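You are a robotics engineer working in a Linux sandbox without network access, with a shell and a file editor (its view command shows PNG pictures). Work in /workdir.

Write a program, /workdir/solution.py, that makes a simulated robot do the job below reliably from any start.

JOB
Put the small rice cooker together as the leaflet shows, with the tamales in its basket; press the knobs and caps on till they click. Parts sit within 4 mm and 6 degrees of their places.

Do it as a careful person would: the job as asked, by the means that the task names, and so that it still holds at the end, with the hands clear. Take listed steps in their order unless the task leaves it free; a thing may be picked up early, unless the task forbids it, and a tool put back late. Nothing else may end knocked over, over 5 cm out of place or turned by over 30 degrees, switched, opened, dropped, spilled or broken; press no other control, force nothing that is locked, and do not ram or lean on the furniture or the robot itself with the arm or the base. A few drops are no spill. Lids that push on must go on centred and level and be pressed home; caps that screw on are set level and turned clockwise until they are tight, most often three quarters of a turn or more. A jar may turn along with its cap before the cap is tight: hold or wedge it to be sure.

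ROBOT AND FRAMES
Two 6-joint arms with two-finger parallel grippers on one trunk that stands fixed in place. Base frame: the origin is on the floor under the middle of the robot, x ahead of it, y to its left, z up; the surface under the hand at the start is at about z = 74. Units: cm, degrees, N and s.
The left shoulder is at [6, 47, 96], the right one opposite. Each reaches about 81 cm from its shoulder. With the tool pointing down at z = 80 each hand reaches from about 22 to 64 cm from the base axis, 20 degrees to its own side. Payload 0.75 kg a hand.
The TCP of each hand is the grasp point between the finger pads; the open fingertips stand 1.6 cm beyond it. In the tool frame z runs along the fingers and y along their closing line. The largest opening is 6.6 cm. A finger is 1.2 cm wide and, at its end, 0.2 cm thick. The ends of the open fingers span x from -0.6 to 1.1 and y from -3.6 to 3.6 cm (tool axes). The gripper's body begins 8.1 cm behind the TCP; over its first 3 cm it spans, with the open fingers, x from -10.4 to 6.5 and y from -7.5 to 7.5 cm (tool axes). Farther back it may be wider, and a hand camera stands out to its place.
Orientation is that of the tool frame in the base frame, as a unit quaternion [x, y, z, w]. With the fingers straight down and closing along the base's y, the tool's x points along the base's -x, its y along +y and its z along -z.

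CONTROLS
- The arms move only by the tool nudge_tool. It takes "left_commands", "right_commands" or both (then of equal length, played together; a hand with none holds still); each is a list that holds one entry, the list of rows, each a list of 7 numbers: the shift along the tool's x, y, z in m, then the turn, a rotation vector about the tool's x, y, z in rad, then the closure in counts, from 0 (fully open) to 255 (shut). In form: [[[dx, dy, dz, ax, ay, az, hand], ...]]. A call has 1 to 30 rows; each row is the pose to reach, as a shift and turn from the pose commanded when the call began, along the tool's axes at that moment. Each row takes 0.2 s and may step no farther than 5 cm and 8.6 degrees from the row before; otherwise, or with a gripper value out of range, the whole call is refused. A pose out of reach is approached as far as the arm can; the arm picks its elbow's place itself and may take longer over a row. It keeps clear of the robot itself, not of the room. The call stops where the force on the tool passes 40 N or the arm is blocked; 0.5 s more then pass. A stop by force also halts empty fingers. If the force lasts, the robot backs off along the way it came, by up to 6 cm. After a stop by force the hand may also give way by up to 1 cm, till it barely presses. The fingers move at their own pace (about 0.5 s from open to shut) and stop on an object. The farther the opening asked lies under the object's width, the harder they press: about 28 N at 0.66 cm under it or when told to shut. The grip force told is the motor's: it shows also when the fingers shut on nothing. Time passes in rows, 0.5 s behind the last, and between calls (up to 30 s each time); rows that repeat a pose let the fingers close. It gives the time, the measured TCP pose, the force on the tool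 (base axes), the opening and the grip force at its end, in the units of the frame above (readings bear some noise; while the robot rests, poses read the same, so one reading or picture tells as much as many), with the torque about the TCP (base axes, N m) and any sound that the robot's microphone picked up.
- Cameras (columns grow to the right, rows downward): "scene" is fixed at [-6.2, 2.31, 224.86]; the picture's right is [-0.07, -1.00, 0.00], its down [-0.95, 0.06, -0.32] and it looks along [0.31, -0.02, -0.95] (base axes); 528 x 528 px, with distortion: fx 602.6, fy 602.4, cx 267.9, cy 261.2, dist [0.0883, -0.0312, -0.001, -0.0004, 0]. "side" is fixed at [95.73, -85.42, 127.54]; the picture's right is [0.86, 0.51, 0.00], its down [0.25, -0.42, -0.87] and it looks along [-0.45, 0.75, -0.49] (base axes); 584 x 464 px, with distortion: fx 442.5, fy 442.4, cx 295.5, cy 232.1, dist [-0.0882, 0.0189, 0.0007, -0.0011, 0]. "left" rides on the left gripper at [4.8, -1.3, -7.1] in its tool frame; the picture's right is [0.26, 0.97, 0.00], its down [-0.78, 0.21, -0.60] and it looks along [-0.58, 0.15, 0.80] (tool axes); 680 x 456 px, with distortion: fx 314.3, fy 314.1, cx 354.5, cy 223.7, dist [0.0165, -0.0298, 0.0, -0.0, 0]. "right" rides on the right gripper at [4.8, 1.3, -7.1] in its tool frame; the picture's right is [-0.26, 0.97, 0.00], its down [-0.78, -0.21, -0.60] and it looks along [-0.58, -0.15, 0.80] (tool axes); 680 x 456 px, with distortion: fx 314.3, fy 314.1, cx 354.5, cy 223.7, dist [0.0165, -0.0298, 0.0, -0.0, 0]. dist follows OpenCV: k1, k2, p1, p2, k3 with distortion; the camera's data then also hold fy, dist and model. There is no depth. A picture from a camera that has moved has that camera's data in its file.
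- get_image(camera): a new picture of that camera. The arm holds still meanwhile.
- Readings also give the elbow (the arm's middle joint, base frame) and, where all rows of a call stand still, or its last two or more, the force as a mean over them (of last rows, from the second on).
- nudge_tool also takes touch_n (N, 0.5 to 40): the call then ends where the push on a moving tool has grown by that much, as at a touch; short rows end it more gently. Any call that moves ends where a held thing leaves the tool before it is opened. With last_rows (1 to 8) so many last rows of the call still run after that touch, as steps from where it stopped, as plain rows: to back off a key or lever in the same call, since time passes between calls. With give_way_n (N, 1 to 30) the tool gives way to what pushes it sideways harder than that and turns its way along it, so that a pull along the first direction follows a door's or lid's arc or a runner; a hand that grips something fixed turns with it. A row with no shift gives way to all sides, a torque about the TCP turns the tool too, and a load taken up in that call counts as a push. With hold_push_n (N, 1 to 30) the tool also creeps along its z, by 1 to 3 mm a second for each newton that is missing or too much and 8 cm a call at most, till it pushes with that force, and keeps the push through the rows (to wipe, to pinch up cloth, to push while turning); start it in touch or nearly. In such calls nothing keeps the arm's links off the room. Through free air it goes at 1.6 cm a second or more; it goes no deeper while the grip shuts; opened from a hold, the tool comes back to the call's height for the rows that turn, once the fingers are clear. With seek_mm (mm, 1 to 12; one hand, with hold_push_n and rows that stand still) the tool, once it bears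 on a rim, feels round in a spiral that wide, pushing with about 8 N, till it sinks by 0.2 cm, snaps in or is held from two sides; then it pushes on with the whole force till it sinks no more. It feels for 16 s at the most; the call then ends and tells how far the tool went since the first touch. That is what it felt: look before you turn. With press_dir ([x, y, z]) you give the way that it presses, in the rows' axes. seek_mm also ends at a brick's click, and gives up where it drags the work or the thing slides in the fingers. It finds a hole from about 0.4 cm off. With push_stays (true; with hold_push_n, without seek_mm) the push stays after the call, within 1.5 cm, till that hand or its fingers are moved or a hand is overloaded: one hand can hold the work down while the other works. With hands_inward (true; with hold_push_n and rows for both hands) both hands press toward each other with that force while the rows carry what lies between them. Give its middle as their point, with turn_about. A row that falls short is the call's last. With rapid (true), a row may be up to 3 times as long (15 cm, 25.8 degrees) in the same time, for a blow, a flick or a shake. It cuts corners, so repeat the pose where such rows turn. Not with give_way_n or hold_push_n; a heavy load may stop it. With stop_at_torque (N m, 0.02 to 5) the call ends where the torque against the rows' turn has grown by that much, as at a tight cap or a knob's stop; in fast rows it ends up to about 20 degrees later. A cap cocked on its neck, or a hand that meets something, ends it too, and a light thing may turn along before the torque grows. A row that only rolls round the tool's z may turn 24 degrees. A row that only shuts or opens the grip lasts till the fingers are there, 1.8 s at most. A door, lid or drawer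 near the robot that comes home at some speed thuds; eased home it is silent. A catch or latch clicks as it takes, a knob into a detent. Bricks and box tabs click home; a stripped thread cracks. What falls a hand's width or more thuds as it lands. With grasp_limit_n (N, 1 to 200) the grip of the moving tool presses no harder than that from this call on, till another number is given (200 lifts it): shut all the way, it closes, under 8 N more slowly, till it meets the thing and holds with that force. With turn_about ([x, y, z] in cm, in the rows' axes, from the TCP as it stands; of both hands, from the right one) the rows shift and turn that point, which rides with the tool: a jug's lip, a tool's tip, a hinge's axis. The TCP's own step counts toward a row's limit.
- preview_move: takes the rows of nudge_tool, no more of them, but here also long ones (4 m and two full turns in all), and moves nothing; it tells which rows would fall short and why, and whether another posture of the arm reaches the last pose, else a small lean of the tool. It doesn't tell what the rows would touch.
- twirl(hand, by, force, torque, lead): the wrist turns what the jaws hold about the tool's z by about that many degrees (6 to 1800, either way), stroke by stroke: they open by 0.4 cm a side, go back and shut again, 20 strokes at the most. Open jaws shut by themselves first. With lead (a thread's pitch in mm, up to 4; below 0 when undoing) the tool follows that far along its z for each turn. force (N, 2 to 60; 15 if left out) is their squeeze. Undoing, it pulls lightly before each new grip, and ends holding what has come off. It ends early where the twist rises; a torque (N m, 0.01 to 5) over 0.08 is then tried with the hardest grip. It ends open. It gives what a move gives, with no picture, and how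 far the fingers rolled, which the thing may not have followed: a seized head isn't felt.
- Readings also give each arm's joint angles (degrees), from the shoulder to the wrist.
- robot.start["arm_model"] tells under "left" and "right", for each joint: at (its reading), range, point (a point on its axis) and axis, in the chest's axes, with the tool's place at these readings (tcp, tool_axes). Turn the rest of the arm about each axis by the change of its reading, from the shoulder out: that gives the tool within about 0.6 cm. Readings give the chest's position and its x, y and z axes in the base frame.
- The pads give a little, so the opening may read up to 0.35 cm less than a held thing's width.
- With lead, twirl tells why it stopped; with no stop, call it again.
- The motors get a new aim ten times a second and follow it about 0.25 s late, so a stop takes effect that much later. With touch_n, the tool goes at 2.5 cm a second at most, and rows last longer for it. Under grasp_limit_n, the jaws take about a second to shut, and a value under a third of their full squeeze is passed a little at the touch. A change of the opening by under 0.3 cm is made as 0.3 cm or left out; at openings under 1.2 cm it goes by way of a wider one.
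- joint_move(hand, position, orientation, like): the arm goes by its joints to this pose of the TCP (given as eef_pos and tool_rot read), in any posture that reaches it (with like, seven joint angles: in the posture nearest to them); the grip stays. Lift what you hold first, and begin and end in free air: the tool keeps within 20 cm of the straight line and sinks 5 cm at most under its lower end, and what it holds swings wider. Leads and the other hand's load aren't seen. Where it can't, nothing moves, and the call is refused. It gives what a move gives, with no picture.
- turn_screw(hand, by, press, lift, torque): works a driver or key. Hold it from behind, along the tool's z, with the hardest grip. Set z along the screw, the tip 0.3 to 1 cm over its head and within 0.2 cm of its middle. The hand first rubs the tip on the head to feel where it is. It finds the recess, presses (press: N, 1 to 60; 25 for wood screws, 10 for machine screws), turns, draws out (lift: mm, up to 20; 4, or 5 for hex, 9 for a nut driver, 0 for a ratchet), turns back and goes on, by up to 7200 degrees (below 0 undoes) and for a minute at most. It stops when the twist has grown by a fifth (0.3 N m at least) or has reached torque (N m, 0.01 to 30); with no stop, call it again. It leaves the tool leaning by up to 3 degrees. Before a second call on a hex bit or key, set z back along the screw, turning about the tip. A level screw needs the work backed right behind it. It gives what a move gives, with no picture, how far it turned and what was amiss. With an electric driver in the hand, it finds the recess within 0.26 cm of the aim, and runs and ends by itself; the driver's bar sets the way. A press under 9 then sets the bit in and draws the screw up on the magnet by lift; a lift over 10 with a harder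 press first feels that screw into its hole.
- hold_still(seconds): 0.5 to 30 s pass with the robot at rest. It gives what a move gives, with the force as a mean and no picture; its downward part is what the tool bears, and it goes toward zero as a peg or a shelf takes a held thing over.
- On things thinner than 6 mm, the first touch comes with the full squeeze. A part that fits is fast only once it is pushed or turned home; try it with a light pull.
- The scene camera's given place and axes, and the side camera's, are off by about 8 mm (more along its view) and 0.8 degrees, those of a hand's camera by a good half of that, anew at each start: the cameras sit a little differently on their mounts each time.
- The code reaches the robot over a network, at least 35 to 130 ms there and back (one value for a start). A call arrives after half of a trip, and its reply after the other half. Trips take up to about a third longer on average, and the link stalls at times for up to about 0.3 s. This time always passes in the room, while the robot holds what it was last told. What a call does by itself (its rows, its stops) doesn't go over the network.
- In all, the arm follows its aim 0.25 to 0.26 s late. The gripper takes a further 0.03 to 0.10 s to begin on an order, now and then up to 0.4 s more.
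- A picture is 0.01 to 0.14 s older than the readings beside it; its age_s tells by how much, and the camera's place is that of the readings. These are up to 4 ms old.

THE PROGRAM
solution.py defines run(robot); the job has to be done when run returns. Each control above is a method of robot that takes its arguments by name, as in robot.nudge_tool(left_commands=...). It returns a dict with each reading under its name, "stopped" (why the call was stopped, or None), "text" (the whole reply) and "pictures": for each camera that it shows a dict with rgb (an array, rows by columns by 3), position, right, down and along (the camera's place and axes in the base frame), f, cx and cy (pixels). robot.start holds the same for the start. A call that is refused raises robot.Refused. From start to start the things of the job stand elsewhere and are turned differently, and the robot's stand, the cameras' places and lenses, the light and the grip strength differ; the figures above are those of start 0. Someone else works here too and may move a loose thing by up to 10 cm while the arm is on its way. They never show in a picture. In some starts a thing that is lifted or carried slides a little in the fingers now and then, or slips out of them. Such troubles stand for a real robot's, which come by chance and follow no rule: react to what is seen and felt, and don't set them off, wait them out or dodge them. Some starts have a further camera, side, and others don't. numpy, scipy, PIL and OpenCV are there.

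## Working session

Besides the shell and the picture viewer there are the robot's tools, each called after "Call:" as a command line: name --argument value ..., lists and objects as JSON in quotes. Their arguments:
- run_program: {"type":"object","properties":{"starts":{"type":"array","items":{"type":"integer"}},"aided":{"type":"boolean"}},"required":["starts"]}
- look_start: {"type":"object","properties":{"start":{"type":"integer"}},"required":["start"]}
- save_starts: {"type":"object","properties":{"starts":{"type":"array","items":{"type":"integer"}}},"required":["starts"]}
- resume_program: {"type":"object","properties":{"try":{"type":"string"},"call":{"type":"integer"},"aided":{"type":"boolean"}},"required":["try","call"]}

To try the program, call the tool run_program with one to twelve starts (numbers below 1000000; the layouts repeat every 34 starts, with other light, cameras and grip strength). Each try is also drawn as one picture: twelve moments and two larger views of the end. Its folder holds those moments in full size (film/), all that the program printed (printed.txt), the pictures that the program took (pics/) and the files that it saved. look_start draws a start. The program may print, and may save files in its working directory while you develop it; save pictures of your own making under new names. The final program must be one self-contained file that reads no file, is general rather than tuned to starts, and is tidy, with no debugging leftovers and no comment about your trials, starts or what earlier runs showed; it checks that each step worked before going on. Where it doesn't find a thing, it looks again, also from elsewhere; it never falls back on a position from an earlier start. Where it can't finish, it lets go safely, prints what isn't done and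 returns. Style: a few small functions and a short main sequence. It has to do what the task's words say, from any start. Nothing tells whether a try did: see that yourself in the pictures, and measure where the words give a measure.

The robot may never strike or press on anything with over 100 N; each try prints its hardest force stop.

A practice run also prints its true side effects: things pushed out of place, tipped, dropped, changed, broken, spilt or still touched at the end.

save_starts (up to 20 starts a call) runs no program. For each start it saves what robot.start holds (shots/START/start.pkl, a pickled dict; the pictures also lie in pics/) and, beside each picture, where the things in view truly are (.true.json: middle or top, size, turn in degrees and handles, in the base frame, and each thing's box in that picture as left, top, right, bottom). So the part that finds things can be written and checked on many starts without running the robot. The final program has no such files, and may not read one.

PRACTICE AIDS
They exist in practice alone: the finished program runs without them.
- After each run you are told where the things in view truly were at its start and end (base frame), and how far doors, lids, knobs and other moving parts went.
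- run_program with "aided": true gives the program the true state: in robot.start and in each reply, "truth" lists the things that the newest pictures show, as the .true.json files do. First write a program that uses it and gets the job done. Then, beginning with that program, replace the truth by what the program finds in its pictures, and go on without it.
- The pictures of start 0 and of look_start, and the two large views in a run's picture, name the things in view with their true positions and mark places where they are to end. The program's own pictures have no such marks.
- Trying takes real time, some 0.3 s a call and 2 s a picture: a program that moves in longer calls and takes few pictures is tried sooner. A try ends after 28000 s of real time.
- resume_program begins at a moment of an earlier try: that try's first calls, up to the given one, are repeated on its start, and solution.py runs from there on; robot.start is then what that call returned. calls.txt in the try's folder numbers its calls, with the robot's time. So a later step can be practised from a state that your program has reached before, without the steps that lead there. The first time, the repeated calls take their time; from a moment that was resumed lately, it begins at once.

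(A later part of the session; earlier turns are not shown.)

View /workdir/v/a.png

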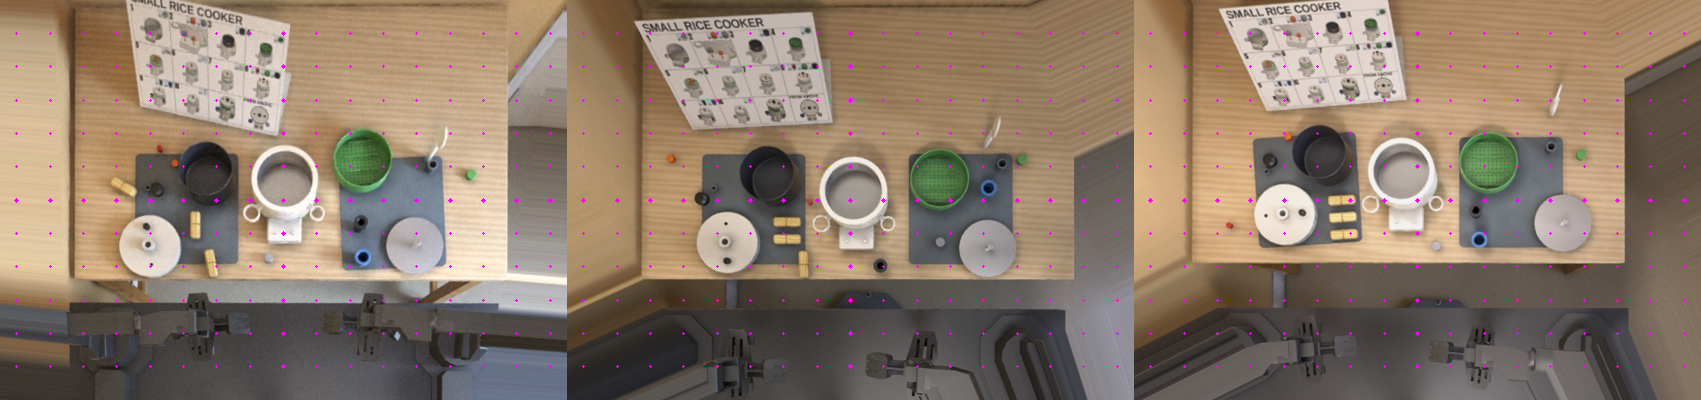

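```bash
cd /workdir; ls -la . dev runs; wc -l dev/*.py
```

```text
.:
total 48
drwxr-xr-x  8 agent agent 4096 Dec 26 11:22 .
drwxr-xr-x 22 root  root  4096 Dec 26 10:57 ..
drwxr-xr-x  2 agent agent 4096 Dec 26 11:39 dev
drwxr-xr-x  2 agent agent 4096 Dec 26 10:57 pics
drwxr-xr-x  8 agent agent 4096 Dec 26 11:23 runs
drwxr-xr-x 36 agent agent 4096 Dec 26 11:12 shots
-rw-r--r--  1 agent agent 5168 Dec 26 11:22 solution.py
drwxr-xr-x  3 agent agent 4096 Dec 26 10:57 start0
-rw-r--r--  1 agent agent  824 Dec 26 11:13 truths.py
drwxr-xr-x  2 agent agent 4096 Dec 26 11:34 v

dev:
total 107300
drwxr-xr-x 2 agent agent      4096 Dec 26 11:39 .
drwxr-xr-x 8 agent agent      4096 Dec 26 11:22 ..
-rw-r--r-- 1 agent agent      1715 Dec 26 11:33 D.json
-rw-r--r-- 1 agent agent      1853 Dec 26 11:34 D1.json
-rw-r--r-- 1 agent agent      1854 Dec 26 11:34 D2.2.json
-rw-r--r-- 1 agent agent       568 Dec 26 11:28 an1.py
-rw-r--r-- 1 agent agent      1634 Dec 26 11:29 an2.py
-rw-r--r-- 1 agent agent      1468 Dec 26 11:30 an3.py
-rw-r--r-- 1 agent agent       764 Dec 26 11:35 an4.py
-rw-r--r-- 1 agent agent      1928 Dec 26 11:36 an5.py
-rw-r--r-- 1 agent agent      1585 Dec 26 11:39 an6.py
-rw-r--r-- 1 agent agent       616 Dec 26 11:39 an7.py
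-rw-r--r-- 1 agent agent      4767 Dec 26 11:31 ba.py
-rw-r--r-- 1 agent agent       659 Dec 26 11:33 ba2.py
-rw-r--r-- 1 agent agent      3222 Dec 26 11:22 base.py
-rw-r--r-- 1 agent agent 109326163 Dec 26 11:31 cal.pkl
-rw-r--r-- 1 agent agent     13931 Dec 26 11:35 core.py
-rw-r--r-- 1 agent agent      3646 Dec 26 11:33 dims.py
-rw-r--r-- 1 agent agent      1946 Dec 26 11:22 ex1.py
-rw-r--r-- 1 agent agent      3030 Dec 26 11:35 fing.py
-rw-r--r-- 1 agent agent       639 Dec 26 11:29 grid.py
-rw-r--r-- 1 agent agent    428823 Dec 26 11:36 hid.pkl
-rw-r--r-- 1 agent agent       837 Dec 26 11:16 mont.py
-rw-r--r-- 1 agent agent     11454 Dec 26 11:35 mounts.pkl
-rw-r--r-- 1 agent agent       751 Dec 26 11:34 o1

runs:
total 32
drwxr-xr-x 8 agent agent 4096 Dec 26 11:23 .
drwxr-xr-x 8 agent agent 4096 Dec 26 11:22 ..
drwxr-xr-x 3 agent agent 4096 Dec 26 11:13 003_start14
drwxr-xr-x 4 agent agent 4096 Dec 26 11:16 004_start0
drwxr-xr-x 4 agent agent 4096 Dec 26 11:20 005_start0
drwxr-xr-x 4 agent agent 4096 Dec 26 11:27 006_start0
drwxr-xr-x 4 agent agent 4096 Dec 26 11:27 006_start1
drwxr-xr-x 4 agent agent 4096 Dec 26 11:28 006_start3
   12 dev/an1.py
   27 dev/an2.py
   29 dev/an3.py
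   17 dev/an4.py
   34 dev/an5.py
   31 dev/an6.py
   13 dev/an7.py
   88 dev/ba.py
   11 dev/ba2.py
   58 dev/base.py
  303 dev/core.py
   61 dev/dims.py
   35 dev/ex1.py
   58 dev/fing.py
   10 dev/grid.py
   15 dev/mont.py
  802 total
```

```bash
cd /workdir; cat dev/core.py
```

```text
import cv2
import numpy as np
from scipy.spatial.transform import Rotation

# ---------------------------------------------------------------- geometry

EX, EY, EZ = np.eye(3)
GAMMA = 2.2


def unit(v):
    return v / np.maximum(np.linalg.norm(v, axis=-1, keepdims=True), 1e-9)


def frame(position=(0, 0, 0), rotation=np.eye(3)):
    pose = np.eye(4)
    pose[:3, :3], pose[:3, 3] = rotation, position
    return pose


def inv(pose):
    return frame(-pose[:3, :3].T @ pose[:3, 3], pose[:3, :3].T)


def apply(pose, points):
    return np.asarray(points, float) @ pose[:3, :3].T + pose[:3, 3]


def spin(vector):
    return cv2.Rodrigues(np.asarray(vector, float))[0]


def turn(axis, degrees):
    return spin(axis * np.radians(degrees))


def rotvec(rotation):
    return Rotation.from_matrix(rotation[:3, :3]).as_rotvec()


def angle(a, b):
    return np.degrees(np.arccos(np.clip(unit(a) @ unit(b), -1, 1)))


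def heading(v):
    return np.degrees(np.arctan2(v[1], v[0]))


def wrap(degrees, period=360):
    return (degrees + period / 2) % period - period / 2


def twisted(pose, twist):
    """The pose after a small shift and a turn about its own origin, both in base axes."""
    return frame(pose[:3, 3] + twist[:3], spin(twist[3:]) @ pose[:3, :3])


def twist_between(a, b):
    return np.r_[b[:3, 3] - a[:3, 3], rotvec(b[:3, :3] @ a[:3, :3].T)]


def shifted(pose, by):
    return frame(pose[:3, 3] + by, pose[:3, :3])


# ---------------------------------------------------------------- shapes

class Shape:
    """A union of tubes and boxes, with samples along the edges that a camera can see."""

    def __init__(self):
        self.tubes, self.boxes, self.edges = [], [], np.zeros((0, 12))

    def edge(self, points, tangents, normals, rounding, spread=45, crease=0.5):
        """Edge samples: the surface normal swings by +-spread about `normals`, round `points`."""
        extra = [rounding, np.radians(spread), crease]
        self.edges = np.vstack([self.edges, np.hstack(np.broadcast_arrays(points, tangents, normals, extra))])
        return self

    def rim(self, radius, z, out, up, rounding=0.08, at=(0, 0), crease=0.5):
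        a = np.linspace(0, 2 * np.pi, 40 if radius < 3 else 100, endpoint=False)
        radial = np.c_[np.cos(a), np.sin(a), 0 * a]
        points = radial * (radius - out * rounding) + [*at, z - up * rounding]
        return self.edge(points, np.cross(EZ, radial), unit(out * radial + up * EZ), rounding,
                         45 if out and up else 90, crease)

    def tube(self, radius, z0, z1, bore=0, at=(0, 0), rounding=0.08, rims=True):
        self.tubes.append((*at, z0, z1, radius, bore, 0.06 + 0.3 * rounding))
        z = np.linspace(z0, z1, 12)[2:-2, None]
        self.edge(z * EZ + [*at, 0], EZ, EX, radius, 180, 0)
        if rims:
            self.rim(radius, z0, 1, -1, rounding, at).rim(radius, z1, 1, 1, rounding, at)
        if rims and bore:
            self.rim(bore, z1, -1, 1, rounding, at)
        return self

    def box(self, centre, half, rounding):
        self.boxes.append((*centre, *half, 0.06 + 0.45 * rounding))
        core = np.array(half) - rounding
        for i, along in enumerate(np.eye(3)):
            u, v = np.roll(along, 1), np.roll(along, 2)
            steps = np.linspace(-1, 1, 14 if half[i] > 3 else 6)[:, None] * along
            for side in (u + v, u - v, v - u, -u - v):
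                self.edge(centre + (steps + side) * core, along, unit(side), rounding, crease=0.3 * (rounding < 0.5))
        return self

    def outline(self, eye):
        """Points, tangents, outward normals and weights of the edges that face the eye."""
        p, t, m = self.edges[:, :3], self.edges[:, 3:6], self.edges[:, 6:9]
        rounding, spread, crease = self.edges[:, 9:].T
        sight = eye - p
        sight -= np.sum(sight * t, 1)[:, None] * t
        sine = np.minimum(rounding / (np.linalg.norm(sight, axis=1) + 1e-6), 1)[:, None]
        sight = unit(sight)
        aside = np.sqrt(1 - sine ** 2) * np.cross(t, sight)
        normals = np.array([sine * sight + aside, sine * sight - aside, m])
        weight = 1.0 * (np.sum(normals * m, 2) >= np.cos(spread))
        weight[2] = crease * (np.sum(sight * m, 1) > np.sin(spread))
        k, i = np.nonzero(weight)
        self.ids = k * len(p) + i
        self.all = (p + rounding[:, None] * normals).reshape(-1, 3)
        return p[i] + rounding[i, None] * normals[k, i], t[i], normals[k, i], weight[k, i]

    def hides(self, points, eye):
        """Which of the points this shape hides from the eye."""
        ray = eye - points
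        ray[np.abs(ray) < 1e-9] = 1e-9
        hidden = np.zeros(len(points), bool)
        for x, y, z0, z1, radius, bore, slack in self.tubes:
            span = np.sort((np.array([[z0 + slack], [z1 - slack]]) - points[:, 2]) / ray[:, 2], 0).clip(0, 1)
            start, way = points[:, :2] - (x, y), ray[:, :2]
            nearest = np.clip(-np.sum(start * way, 1) / np.sum(way * way, 1), *span)
            r = np.linalg.norm(start + np.array([nearest, *span])[..., None] * way, axis=2)
            hidden |= (span[1] > span[0]) & (r[0] < radius - slack) & (r[1:].max(0) > bore + slack * (bore > 0))
        for box in np.array(self.boxes):
            half = box[3:6] - box[6]
            span = np.sort([(box[:3] - half - points) / ray, (box[:3] + half - points) / ray], 0)
            hidden |= span[0].max(1).clip(0) < span[1].min(1).clip(None, 1)
        return hidden

    def distance(self, points):
        """Signed distance of the points from the shape."""
        best = np.full(len(points), np.inf)
        gaps = [np.abs(points - box[:3]) - box[3:6] for box in np.array(self.boxes)]
        for x, y, z0, z1, radius, bore, _ in self.tubes:
            r = np.hypot(points[:, 0] - x, points[:, 1] - y)
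            across = np.maximum(r - radius, bore - r) if bore > 3 else r - radius
            gaps.append(np.c_[across, np.maximum(z0 - points[:, 2], points[:, 2] - z1)])
        for gap in gaps:
            best = np.minimum(best, np.linalg.norm(gap.clip(0), axis=1) + gap.max(1).clip(None, 0))
        return best


# ---------------------------------------------------------------- pictures

def sample(image, pixels):
    pixels = np.float32(pixels)
    flat = pixels.reshape(len(pixels), -1, 2)
    values = cv2.remap(image, flat, None, cv2.INTER_LINEAR, borderMode=cv2.BORDER_REPLICATE)
    return values.reshape(pixels.shape[:-1] + image.shape[2:])


class View:
    """One picture with its camera."""

    def __init__(self, picture):
        self.rgb = picture["rgb"]
        axes = np.array([picture["right"], picture["down"], picture["along"]], float).T
        self.pose = frame(picture["position"], Rotation.from_matrix(axes).as_matrix())
        self.focal = np.array([picture["f"], picture.get("fy", picture["f"])])
        self.centre = np.array([picture["cx"], picture["cy"]])
        self.dist = np.array(picture.get("dist", np.zeros(5)), float)
        self.free = np.ones(self.rgb.shape[:2], np.uint8)
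        tone = cv2.GaussianBlur(np.float32(self.rgb / 255) ** GAMMA, (0, 0), 0.7)
        level = cv2.blur(tone.mean(2), (3, 3)) ** (1 / GAMMA) + 0.02
        self.gain = 40 / (level + 0.2) / (GAMMA * level ** (GAMMA - 1))
        self.slopes = [cv2.Sobel(tone, cv2.CV_32F, *order, scale=1 / 8) for order in ((1, 0), (0, 1))]

    def project(self, points):
        local = apply(inv(self.pose), points)
        xy = local[..., :2] / np.maximum(local[..., 2:], 0.05)
        x, y = xy[..., :1], xy[..., 1:]
        k1, k2, p1, p2, k3 = self.dist
        r2 = np.minimum(x * x + y * y, 2.2)
        xy = xy * (1 + r2 * (k1 + r2 * (k2 + r2 * k3)) + 2 * p1 * y + 2 * p2 * x) + r2 * [p2, p1]
        return xy * self.focal + self.centre

    def rays(self, pixels):
        flat = ((np.reshape(pixels, (-1, 1, 2)) - self.centre) / self.focal).astype(float)
        xy = cv2.undistortPoints(flat, np.eye(3), self.dist)[:, 0]
        return unit(np.c_[xy, np.ones(len(xy))] @ self.pose[:3, :3].T)

    def shows(self, pixels):
        size = np.array(self.free.shape[::-1])
        col, row = np.clip(pixels, 0, size - 1).astype(int).T
        return np.all((pixels > 2) & (pixels < size - 3), 1) & (self.free[row, col] > 0)

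    def edginess(self, pixels, normals):
        """Strength (0..1) of an edge across the normals at pixels (samples, places, 2), and the raw slope."""
        gx, gy = (sample(slope, pixels) for slope in self.slopes)
        nx, ny = normals[:, None, :1], normals[:, None, 1:]
        across = np.linalg.norm(gx * nx + gy * ny, axis=2)
        excess = across - 1.5 * np.linalg.norm(gy * nx - gx * ny, axis=2)
        excess = (excess * sample(self.gain, pixels) - 0.15).clip(0)
        return excess / (excess + 1.2), across


class Thing:
    def __init__(self, name, shape, pose):
        self.name, self.shape, self.pose = name, shape, pose


def visible_outline(view, thing, others):
    """Base-frame points, pixels, outward pixel normals and weights of the thing's visible edges."""
    eye = view.pose[:3, 3]
    points, tangents, normals, weight = thing.shape.outline(apply(inv(thing.pose), eye))
    ids = thing.shape.ids
    points, ahead, outward = (apply(thing.pose, points + 0.02 * d) for d in (0, tangents, normals))
    pixels = view.project(points)
    keep = view.shows(pixels)
    for other in {thing, *others}:
        local = inv(other.pose)
        keep[keep] = ~other.shape.hides(apply(local, points[keep]), apply(local, eye))
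    points, pixels = points[keep], pixels[keep]
    across = unit(view.project(ahead[keep]) - pixels)[:, ::-1] * [1, -1]
    across *= np.where(np.sum(across * (view.project(outward[keep]) - pixels), 1) < 0, -1, 1)[:, None]
    thing.ids = ids[keep]
    return points, pixels, across, weight[keep]


def edge_peaks(view, pixels, normals, reach):
    """Offsets and strengths of the picture's edges along each normal."""
    steps = np.arange(-np.ceil(reach) - 1, np.ceil(reach) + 2)
    strength, slope = view.edginess(pixels[:, None] + steps[:, None] * normals[:, None], normals)
    before, here, after = slope[:, :-2], slope[:, 1:-1], slope[:, 2:]
    peak = (here > before) & (here >= after)
    offsets = steps[1:-1] + peak * 0.5 * (after - before) / np.maximum(2 * here - before - after, 1e-6)
    return offsets, strength[:, 1:-1] * peak


def pixel_jacobian(view, points, pixels, normals, origin):
    """How far each edge moves along its normal for a twist of the points about the origin."""
    shift = np.stack([np.sum((view.project(points + 0.01 * d) - pixels) * normals, 1) for d in np.eye(3)], 1) / 0.01
    return np.hstack([shift, np.cross(points - origin, shift)])


def best_shift(view, pixels, normals, weight, reach):
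    """The shift in pixels that lays an outline best on the picture's edges."""
    pick = np.linspace(0, len(pixels) - 1, min(len(pixels), 250)).astype(int)
    steps = np.arange(-reach, reach + 0.1, max(1, reach / 25))
    grid = np.stack(np.meshgrid(steps, steps), -1)
    score = weight[pick] @ view.edginess(pixels[pick, None] + grid.reshape(-1, 2), normals[pick])[0]
    score = cv2.GaussianBlur(score.reshape(grid.shape[:2]), (0, 0), 1.0)
    score *= 1 - 0.15 * np.sum(grid ** 2, 2) / reach ** 2
    return grid.reshape(-1, 2)[score.argmax()]


def refine(views, things, others, free, reaches=(8, 4, 2.5)):
    """Fits poses to the edges in the views. `free` maps each view or thing that may move to
    its prior (pose, 6 x 6 information). Returns the information matrix of the result."""
    slot = {item: slice(6 * i, 6 * i + 6) for i, item in enumerate(free)}
    size = 6 * len(free)
    for reach in reaches:
        prior, gap = np.zeros((size, size)), np.zeros(size)
        for item, (pose, information) in free.items():
            prior[slot[item], slot[item]], gap[slot[item]] = information, twist_between(item.pose, pose)
        rows = []
        for view in views:
            for thing in things:
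                points, pixels, normals, weight = visible_outline(view, thing, others)
                if len(points) > 3 and (view in free or thing in free):
                    jacobian = np.zeros((len(points), size))
                    for item, sign in ((thing, 1), (view, -1)):
                        if item in free:
                            jacobian[:, slot[item]] = sign * pixel_jacobian(view, points, pixels, normals, item.pose[:3, 3])
                    rows.append((jacobian, weight, *edge_peaks(view, pixels, normals, reach)))
        if not rows:
            return prior
        jacobian, weight, offsets, strength = (np.concatenate(column) for column in zip(*rows))
        step = np.zeros(size)
        for width in reach * np.array([0.5, 0.45, 0.4, 0.35, 0.3, 0.27, 0.25]):
            belief = strength * np.exp(-0.5 * ((offsets - (jacobian @ step)[:, None]) / width) ** 2)
            total = belief.sum(1) + 1e-9
            trust = weight * total / (total + 0.15) / (4 * width ** 2 + 2)
            information = (jacobian.T * trust) @ jacobian + prior
            step = np.linalg.solve(information, jacobian.T @ (trust * (belief * offsets).sum(1) / total) + prior @ gap)
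        for item in free:
            item.pose = twisted(item.pose, step[slot[item]])
    return information


def support(view, thing, others, reach=1.5):
    """The share of the thing's visible outline that lies on edges, and how much outline there is."""
    _, pixels, normals, weight = visible_outline(view, thing, others)
    if len(pixels) < 4:
        return 0.0, 0.0
    offsets, strength = edge_peaks(view, pixels, normals, reach)
    return weight @ (strength * (np.abs(offsets) < reach)).max(1) / weight.sum(), weight.sum()


def spread(position, degrees):
    """Information matrix for standard deviations in cm and degrees (numbers or triples)."""
    return np.diag(1 / np.r_[np.broadcast_to(position, 3), np.radians(np.broadcast_to(degrees, 3))] ** 2)
```

```bash
cd /workdir; cat dev/dims.py; cat dev/base.py; cat dev/D2.2.json
```

```text
from core import *
DIM=dict(bR=9.05,bH=11.5,bB=7.7,bF=3.3,bG=1.2,bGR=9.1,cW=4.75,cY=-15.3,cH=4.0,pX=2.5,pY=-12.9,pR=.35,pH=4.9,
 lX=-9.3,lY=-8.2,lR=2.35,lB=1.9,lZ0=6.5,lZ1=7.5,rX=9.3,rY=-8.2,rR=2.05,rB=1.55,rZ0=6.5,rZ1=7.5,bOff=2.9,
 potR=7.55,potH=9.4,potW=.2,
 kR=8.4,kH=5.0,kZ0=.6,kW=.25,kF=1.0,kRib=1.8,kRib2=5.4,kRibH=1.4,
 iR=8.4,iZ0=.5,iZ1=.8,iS=.75,iSH=4.3,iP=.5,iH=5.2,
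 oR=8.95,oH=2.0,oBR=1.45,oBB=.8,oBH=4.0,oVX=5.4,oVR=.8,oVB=.45,oVH=3.1,oHX=-5.4,oHR=.45,
 cupR=2.3,cupB=1.45,cupZ=3.2,cupS=1.75,hR=2.0,hB=1.0,hZ=4.3,hS=1.4,
 vR=.8,vZ=1.3,vS=.35,tW=1.4,tH=1.1,tL=4.,tRo=.7,kTop=1.1,kSh=1.75)
def shapes(D):
    globals().update(D)
    S={}
    b=Shape().tube(bR,bG,bH,bB,rims=False).rim(bR,bH,1,1,bRo,crease=.2).rim(bB,bH,-1,1,.05,crease=0).rim(bB,bH2,1,1,.01).rim(bR,bG,1,-1,bRo2).tube(bGR,0,bG,rims=False).rim(bGR,0,1,-1,.05)
    b.tubes.append((0,0,0,bF,bR,0,.1))
    b.box((0,(cY-6)/2,cH/2),(cW,(-6-cY)/2,cH/2),cRo)
    for s in (-1,1): b.tube(pR,cH,pH,at=(s*pX,pY),rounding=.05)
    b.tube(lR,lZ0,lZ1,lB,(lX,lY),.06).tube(rR,rZ0,rZ1,rB,(rX,rY),.06)
    S['small cooker body']=b
    p=Shape().tube(potR,0,potH,potR-potW,rims=False).rim(potR,0,1,-1,.2).rim(potR-potW/2,potH,0,1,potW/2)
    S['small inner pot']=p
    k=Shape().tube(kR,kZ0,kH,kR-kW,rims=False).rim(kR,kZ0,1,-1,.08).rim(kR-kW/2,kH,0,1,kW/2)
    k.tubes.append((0,0,kZ0,kF,kR,0,.1))
    for y,l in ((kRib,4.3),(-kRib,4.3),(kRib2,3.),(-kRib2,3.)):
        k.edge(np.linspace(-l,l,14)[:,None]*EX+[0,y,kRibH-.1],EX,EZ,.1,90,0)
    S['steamer basket']=k
    S['inner lid']=Shape().tube(iR,iZ0,iZ1,rounding=.05).tube(iS,iZ1,iSH).tube(iP,iSH,iH)
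    S['outer lid']=Shape().tube(oR,0,oH,rounding=.15).tube(oBR,oH,oBH,oBB).tube(oVR,oH,oVH,oVB,(oVX,0)).rim(oHR,oH,-1,1,.02,(oHX,0),1)
    S['drip cup']=Shape().tube(cupR,cupZ,4.8,cupB).tube(cupS,0,cupZ)
    S['paddle holder']=Shape().tube(hR,hZ,6.1,hB).tube(hS,0,hZ)
    S['float valve']=Shape().tube(vR,vZ,2.7).tube(vS,0,vZ,rounding=.04)
    S['lid knob']=Shape().tube(1.9,0,kSh).rim(kTop,2.2,1,1,.02)
    S['vent cap']=Shape().tube(1.45,0,1.7,rounding=.12)
    S['timer knob']=Shape().tube(1.35,0,1.8,rounding=.12)
    S['button cap']=Shape().tube(1.05,0,1.6,rounding=.12)
    S['tamale']=Shape().box((0,0,tH),(tL,tW,tH),tRo)
    S['rice paddle']=Shape().tube(.9,0,10.5)
    return S
def truth_things(tr,S,off=2.9):
    out=[]
    for t in tr:
        R=turn(EZ,t['yaw']); p=np.array(t['centre'])-EZ*t['size'][2]/2
        if t['tilt']==0: p[2]=t['foot_top_z'][0]
        if 'body' in t['name']: p=p+R@[0,off,0]
        th=Thing(t['name'],S[t['name']],frame(p,R)); th.tilt=t['tilt']; out.append(th)
    return out
FINGER=np.array([[.5,0,1.7],[-.5,0,1.7],[.5,.2,1.7],[-.5,.2,1.7],[1.6,.5,-3.6],[1.6,2.35,-3.3],[-2.5,.65,-5.2],[-2.5,2.5,-5.2]])
KNUCKLE=np.array([[x,y,z] for y in (.55,2.5) for x,z in ((1.6,-3.5),(2.1,-4.3),(2.15,-5.0),(1.6,-5.6),(-2.5,-5.2))])
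def mask_fingers(view,toolpose,opening,grow=14):
    m=np.zeros_like(view.free)
    for s in (1,-1):
        for part in (FINGER,KNUCKLE):
            P=(part+[0,opening/2,0])*[1,s,1]
            px=view.project(apply(toolpose,P)).clip(-3000,3000)
            cv2.fillConvexPoly(m,cv2.convexHull(np.int32(px)),1)
    view.free=1-cv2.dilate(m,np.ones((2*grow+1,)*2,np.uint8))
def draw(view,things,others=None,s=1,crop=None):
    im=cv2.resize(view.rgb[:,:,::-1].copy(),None,fx=s,fy=s,interpolation=cv2.INTER_CUBIC)
    for t in things:
        _,px,n,w=visible_outline(view,t,things if others is None else others)
        for p,ww in zip(px,w): cv2.circle(im,tuple(np.int32(((p+.5)*s-.5)*16)),10,(255,0,255) if ww==1 else (0,255,255),-1,cv2.LINE_AA,4)
    return im
import numpy as np, cv2, pickle, time
from scipy.spatial.transform import Rotation as Rot
SH={'left':np.array([6.,47,96]),'right':np.array([6.,-47,96])}
def unit(v):
    v=np.asarray(v,float); return v/np.linalg.norm(v)
def T(R,p):
    M=np.eye(4); M[:3,:3]=R; M[:3,3]=p; return M
def inv(M): return T(M[:3,:3].T,-M[:3,:3].T@M[:3,3])
def rz(a): return Rot.from_euler('z',a,degrees=True).as_matrix()
def ry(a): return Rot.from_euler('y',a,degrees=True).as_matrix()
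def rx(a): return Rot.from_euler('x',a,degrees=True).as_matrix()
def tool(az,tilt,roll=0):
    return rz(az)@ry(180-tilt)@rz(roll)
def campose(p):
    return T(Rot.from_matrix(np.array([p['right'],p['down'],p['along']],float).T).as_matrix(),p['position'])
CAM={'left':T(Rot.from_matrix(np.array([[.256,.9666,0],[-.776,.2055,-.5963],[-.5763,.153,.8028]]).T).as_matrix(),[4.82,-1.31,-7.1]),
     'right':T(Rot.from_matrix(np.array([[-.256,.9666,0],[-.776,-.2055,-.5963],[-.5763,-.153,.8028]]).T).as_matrix(),[4.82,1.31,-7.1])}
A,B=30.59,30.0
def ik(hand,M):
    w=M[:3,3]-20*M[:3,2]-SH[hand]
    az=np.degrees(np.arctan2(w[1],w[0])); r=np.hypot(w[0],w[1]); d=np.hypot(r,w[2])
    if d>A+B-0.05: return None,d
    q2=90-np.degrees(np.arctan2(w[2],r))-np.degrees(np.arccos((A*A+d*d-B*B)/(2*A*d)))
    e=180-np.degrees(np.arccos((A*A+B*B-d*d)/(2*A*B)))
    F=rz(az)@ry(q2+e)
    q5,q6,q7=Rot.from_matrix(F.T@M[:3,:3]).as_euler('ZYZ',degrees=True)
    return np.array([az,q2,e,q5,q6,q7]),d
def fk(hand,q):
    U=rz(q[0])@ry(q[1]); F=U@ry(q[2]); R=F@rz(q[3])@ry(q[4])@rz(q[5])
    return T(R,SH[hand]+A*U[:,2]+B*F[:,2]+20*R[:,2])
def aim(h,R,target,dist,uv=(354,150)):
    d=R@CAM[h][:3,:3]@unit([(uv[0]-354.5)/314,(uv[1]-223.7)/314,1])
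    return T(R,np.array(target,float)-d*dist-R@CAM[h][:3,3])
class Bot:
    def __init__(s,robot):
        s.r=robot; s.last=robot.start; s.grip={'left':0,'right':0}; s.log=[]; s.moves=[]
        s.cmd={h:s.pose(h) for h in SH}
    def pose(s,h): return T(Rot.from_quat(s.last[h+'_tool_rot']).as_matrix(),s.last[h+'_eef_pos'])
    def call(s,name,**k):
        s.last=getattr(s.r,name)(**k)
        s.moves.append((name,{h:s.cmd[h].copy() for h in SH},{k:v for k,v in s.last.items() if k not in('pictures','text')}))
        return s.last
    def jmove(s,h,M):
        s.cmd[h]=M
        return s.call('joint_move',hand=h,position=M[:3,3].tolist(),orientation=Rot.from_matrix(M[:3,:3]).as_quat().tolist())
    def move(s,h,M,step=3.0,ang=7.0,grip=None,rest=2,**k):
        D=inv(s.cmd[h])@M
        rv=Rot.from_matrix(D[:3,:3]).as_rotvec()
        n=int(max(1,np.ceil(np.linalg.norm(D[:3,3])/step),np.ceil(np.degrees(np.linalg.norm(rv))/ang)))
        if grip is not None: s.grip[h]=grip
        r=[[*(D[:3,3]*k/n/100),*(rv*k/n),s.grip[h]] for k in list(range(1,n+1))+[n]*rest]
        s.cmd[h]=M
        return s.call('nudge_tool',**{h+'_commands':[[[float(v) for v in x] for x in r[:30]]]},**k)
    def pic(s,c,tag=None):
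        o=s.r.get_image(camera=c); p=o['pictures'][c]
        s.log.append(dict(tag=tag,cam=c,pic=p,read={k:v for k,v in s.last.items() if k not in('pictures','text','arm_model')},truth=o.get('truth'),cmd=s.cmd.get(c)))
        return p
    def save(s): pickle.dump((s.log,s.moves),open('log.pkl','wb'))
{"bR": 9.193040242245889, "bH": 11.5, "bB": 7.748856397065809, "bF": 3.9328940463332724, "bG": 1.714926856003334, "bGR": 8.869418217269722, "cW": 4.993946431440236, "cY": -14.975022089310794, "cH": 4.04152337562306, "pX": 2.606827300450251, "pY": -12.887625872569272, "pR": 0.40971722942806704, "pH": 4.90101506323763, "lX": -9.30888672381395, "lY": -8.405992332301995, "lR": 2.3711928272319263, "lB": 1.8704802187636274, "lZ0": 7.290909051113844, "lZ1": 8.397047088783227, "rX": 9.296202621803891, "rY": -8.390531771982062, "rR": 2.0697340882341746, "rB": 1.5742580886551711, "rZ0": 7.2968589433201485, "rZ1": 8.409236566017452, "bOff": 2.8, "potR": 7.503985895449747, "potH": 9.4, "potW": 0.2, "kR": 8.360738640672837, "kH": 5.0, "kZ0": 0.7398673723964266, "kW": 0.25, "kF": 1.0, "kRib": 2.1282479488503223, "kRib2": 6.408585490065103, "kRibH": 1.4550597739041329, "iR": 8.420973110121878, "iZ0": 0.9328569127418397, "iZ1": 0.975614245971385, "iS": 0.8126948472693355, "iSH": 4.1892090993712525, "iP": 0.5399529705567936, "iH": 5.2, "oR": 8.945735877126191, "oH": 2.389558627040873, "oBR": 1.6910146414188676, "oBB": 0.8993471706395182, "oBH": 4.0, "oVX": 5.49296823262435, "oVR": 0.988526156041233, "oVB": 0.5653966234458655, "oVH": 3.5703409905985737, "oHX": -5.503152229694307, "oHR": 0.5027184479291315, "cupR": 2.2808092579527752, "cupB": 1.6565123820311138, "cupZ": 3.1648820022753776, "cupS": 1.681173571969126, "hR": 1.9782604894667981, "hB": 1.1518548574059768, "hZ": 4.440246030252598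, "hS": 1.439844790574248, "vR": 0.7811083805249116, "vZ": 1.2234019058713863, "vS": 0.3988366473054029, "tW": 1.3349356688140248, "tH": 1.1, "tL": 3.9334933649459063, "tRo": 0.7432388272355156, "kTop": 1.0499016699461992, "kSh": 1.7908034273419067, "bRo": -0.01690137985558948, "bRo2": 0.3288539753493631, "bH2": 11.27138671687356, "cRo": 0.609947402380213}
```

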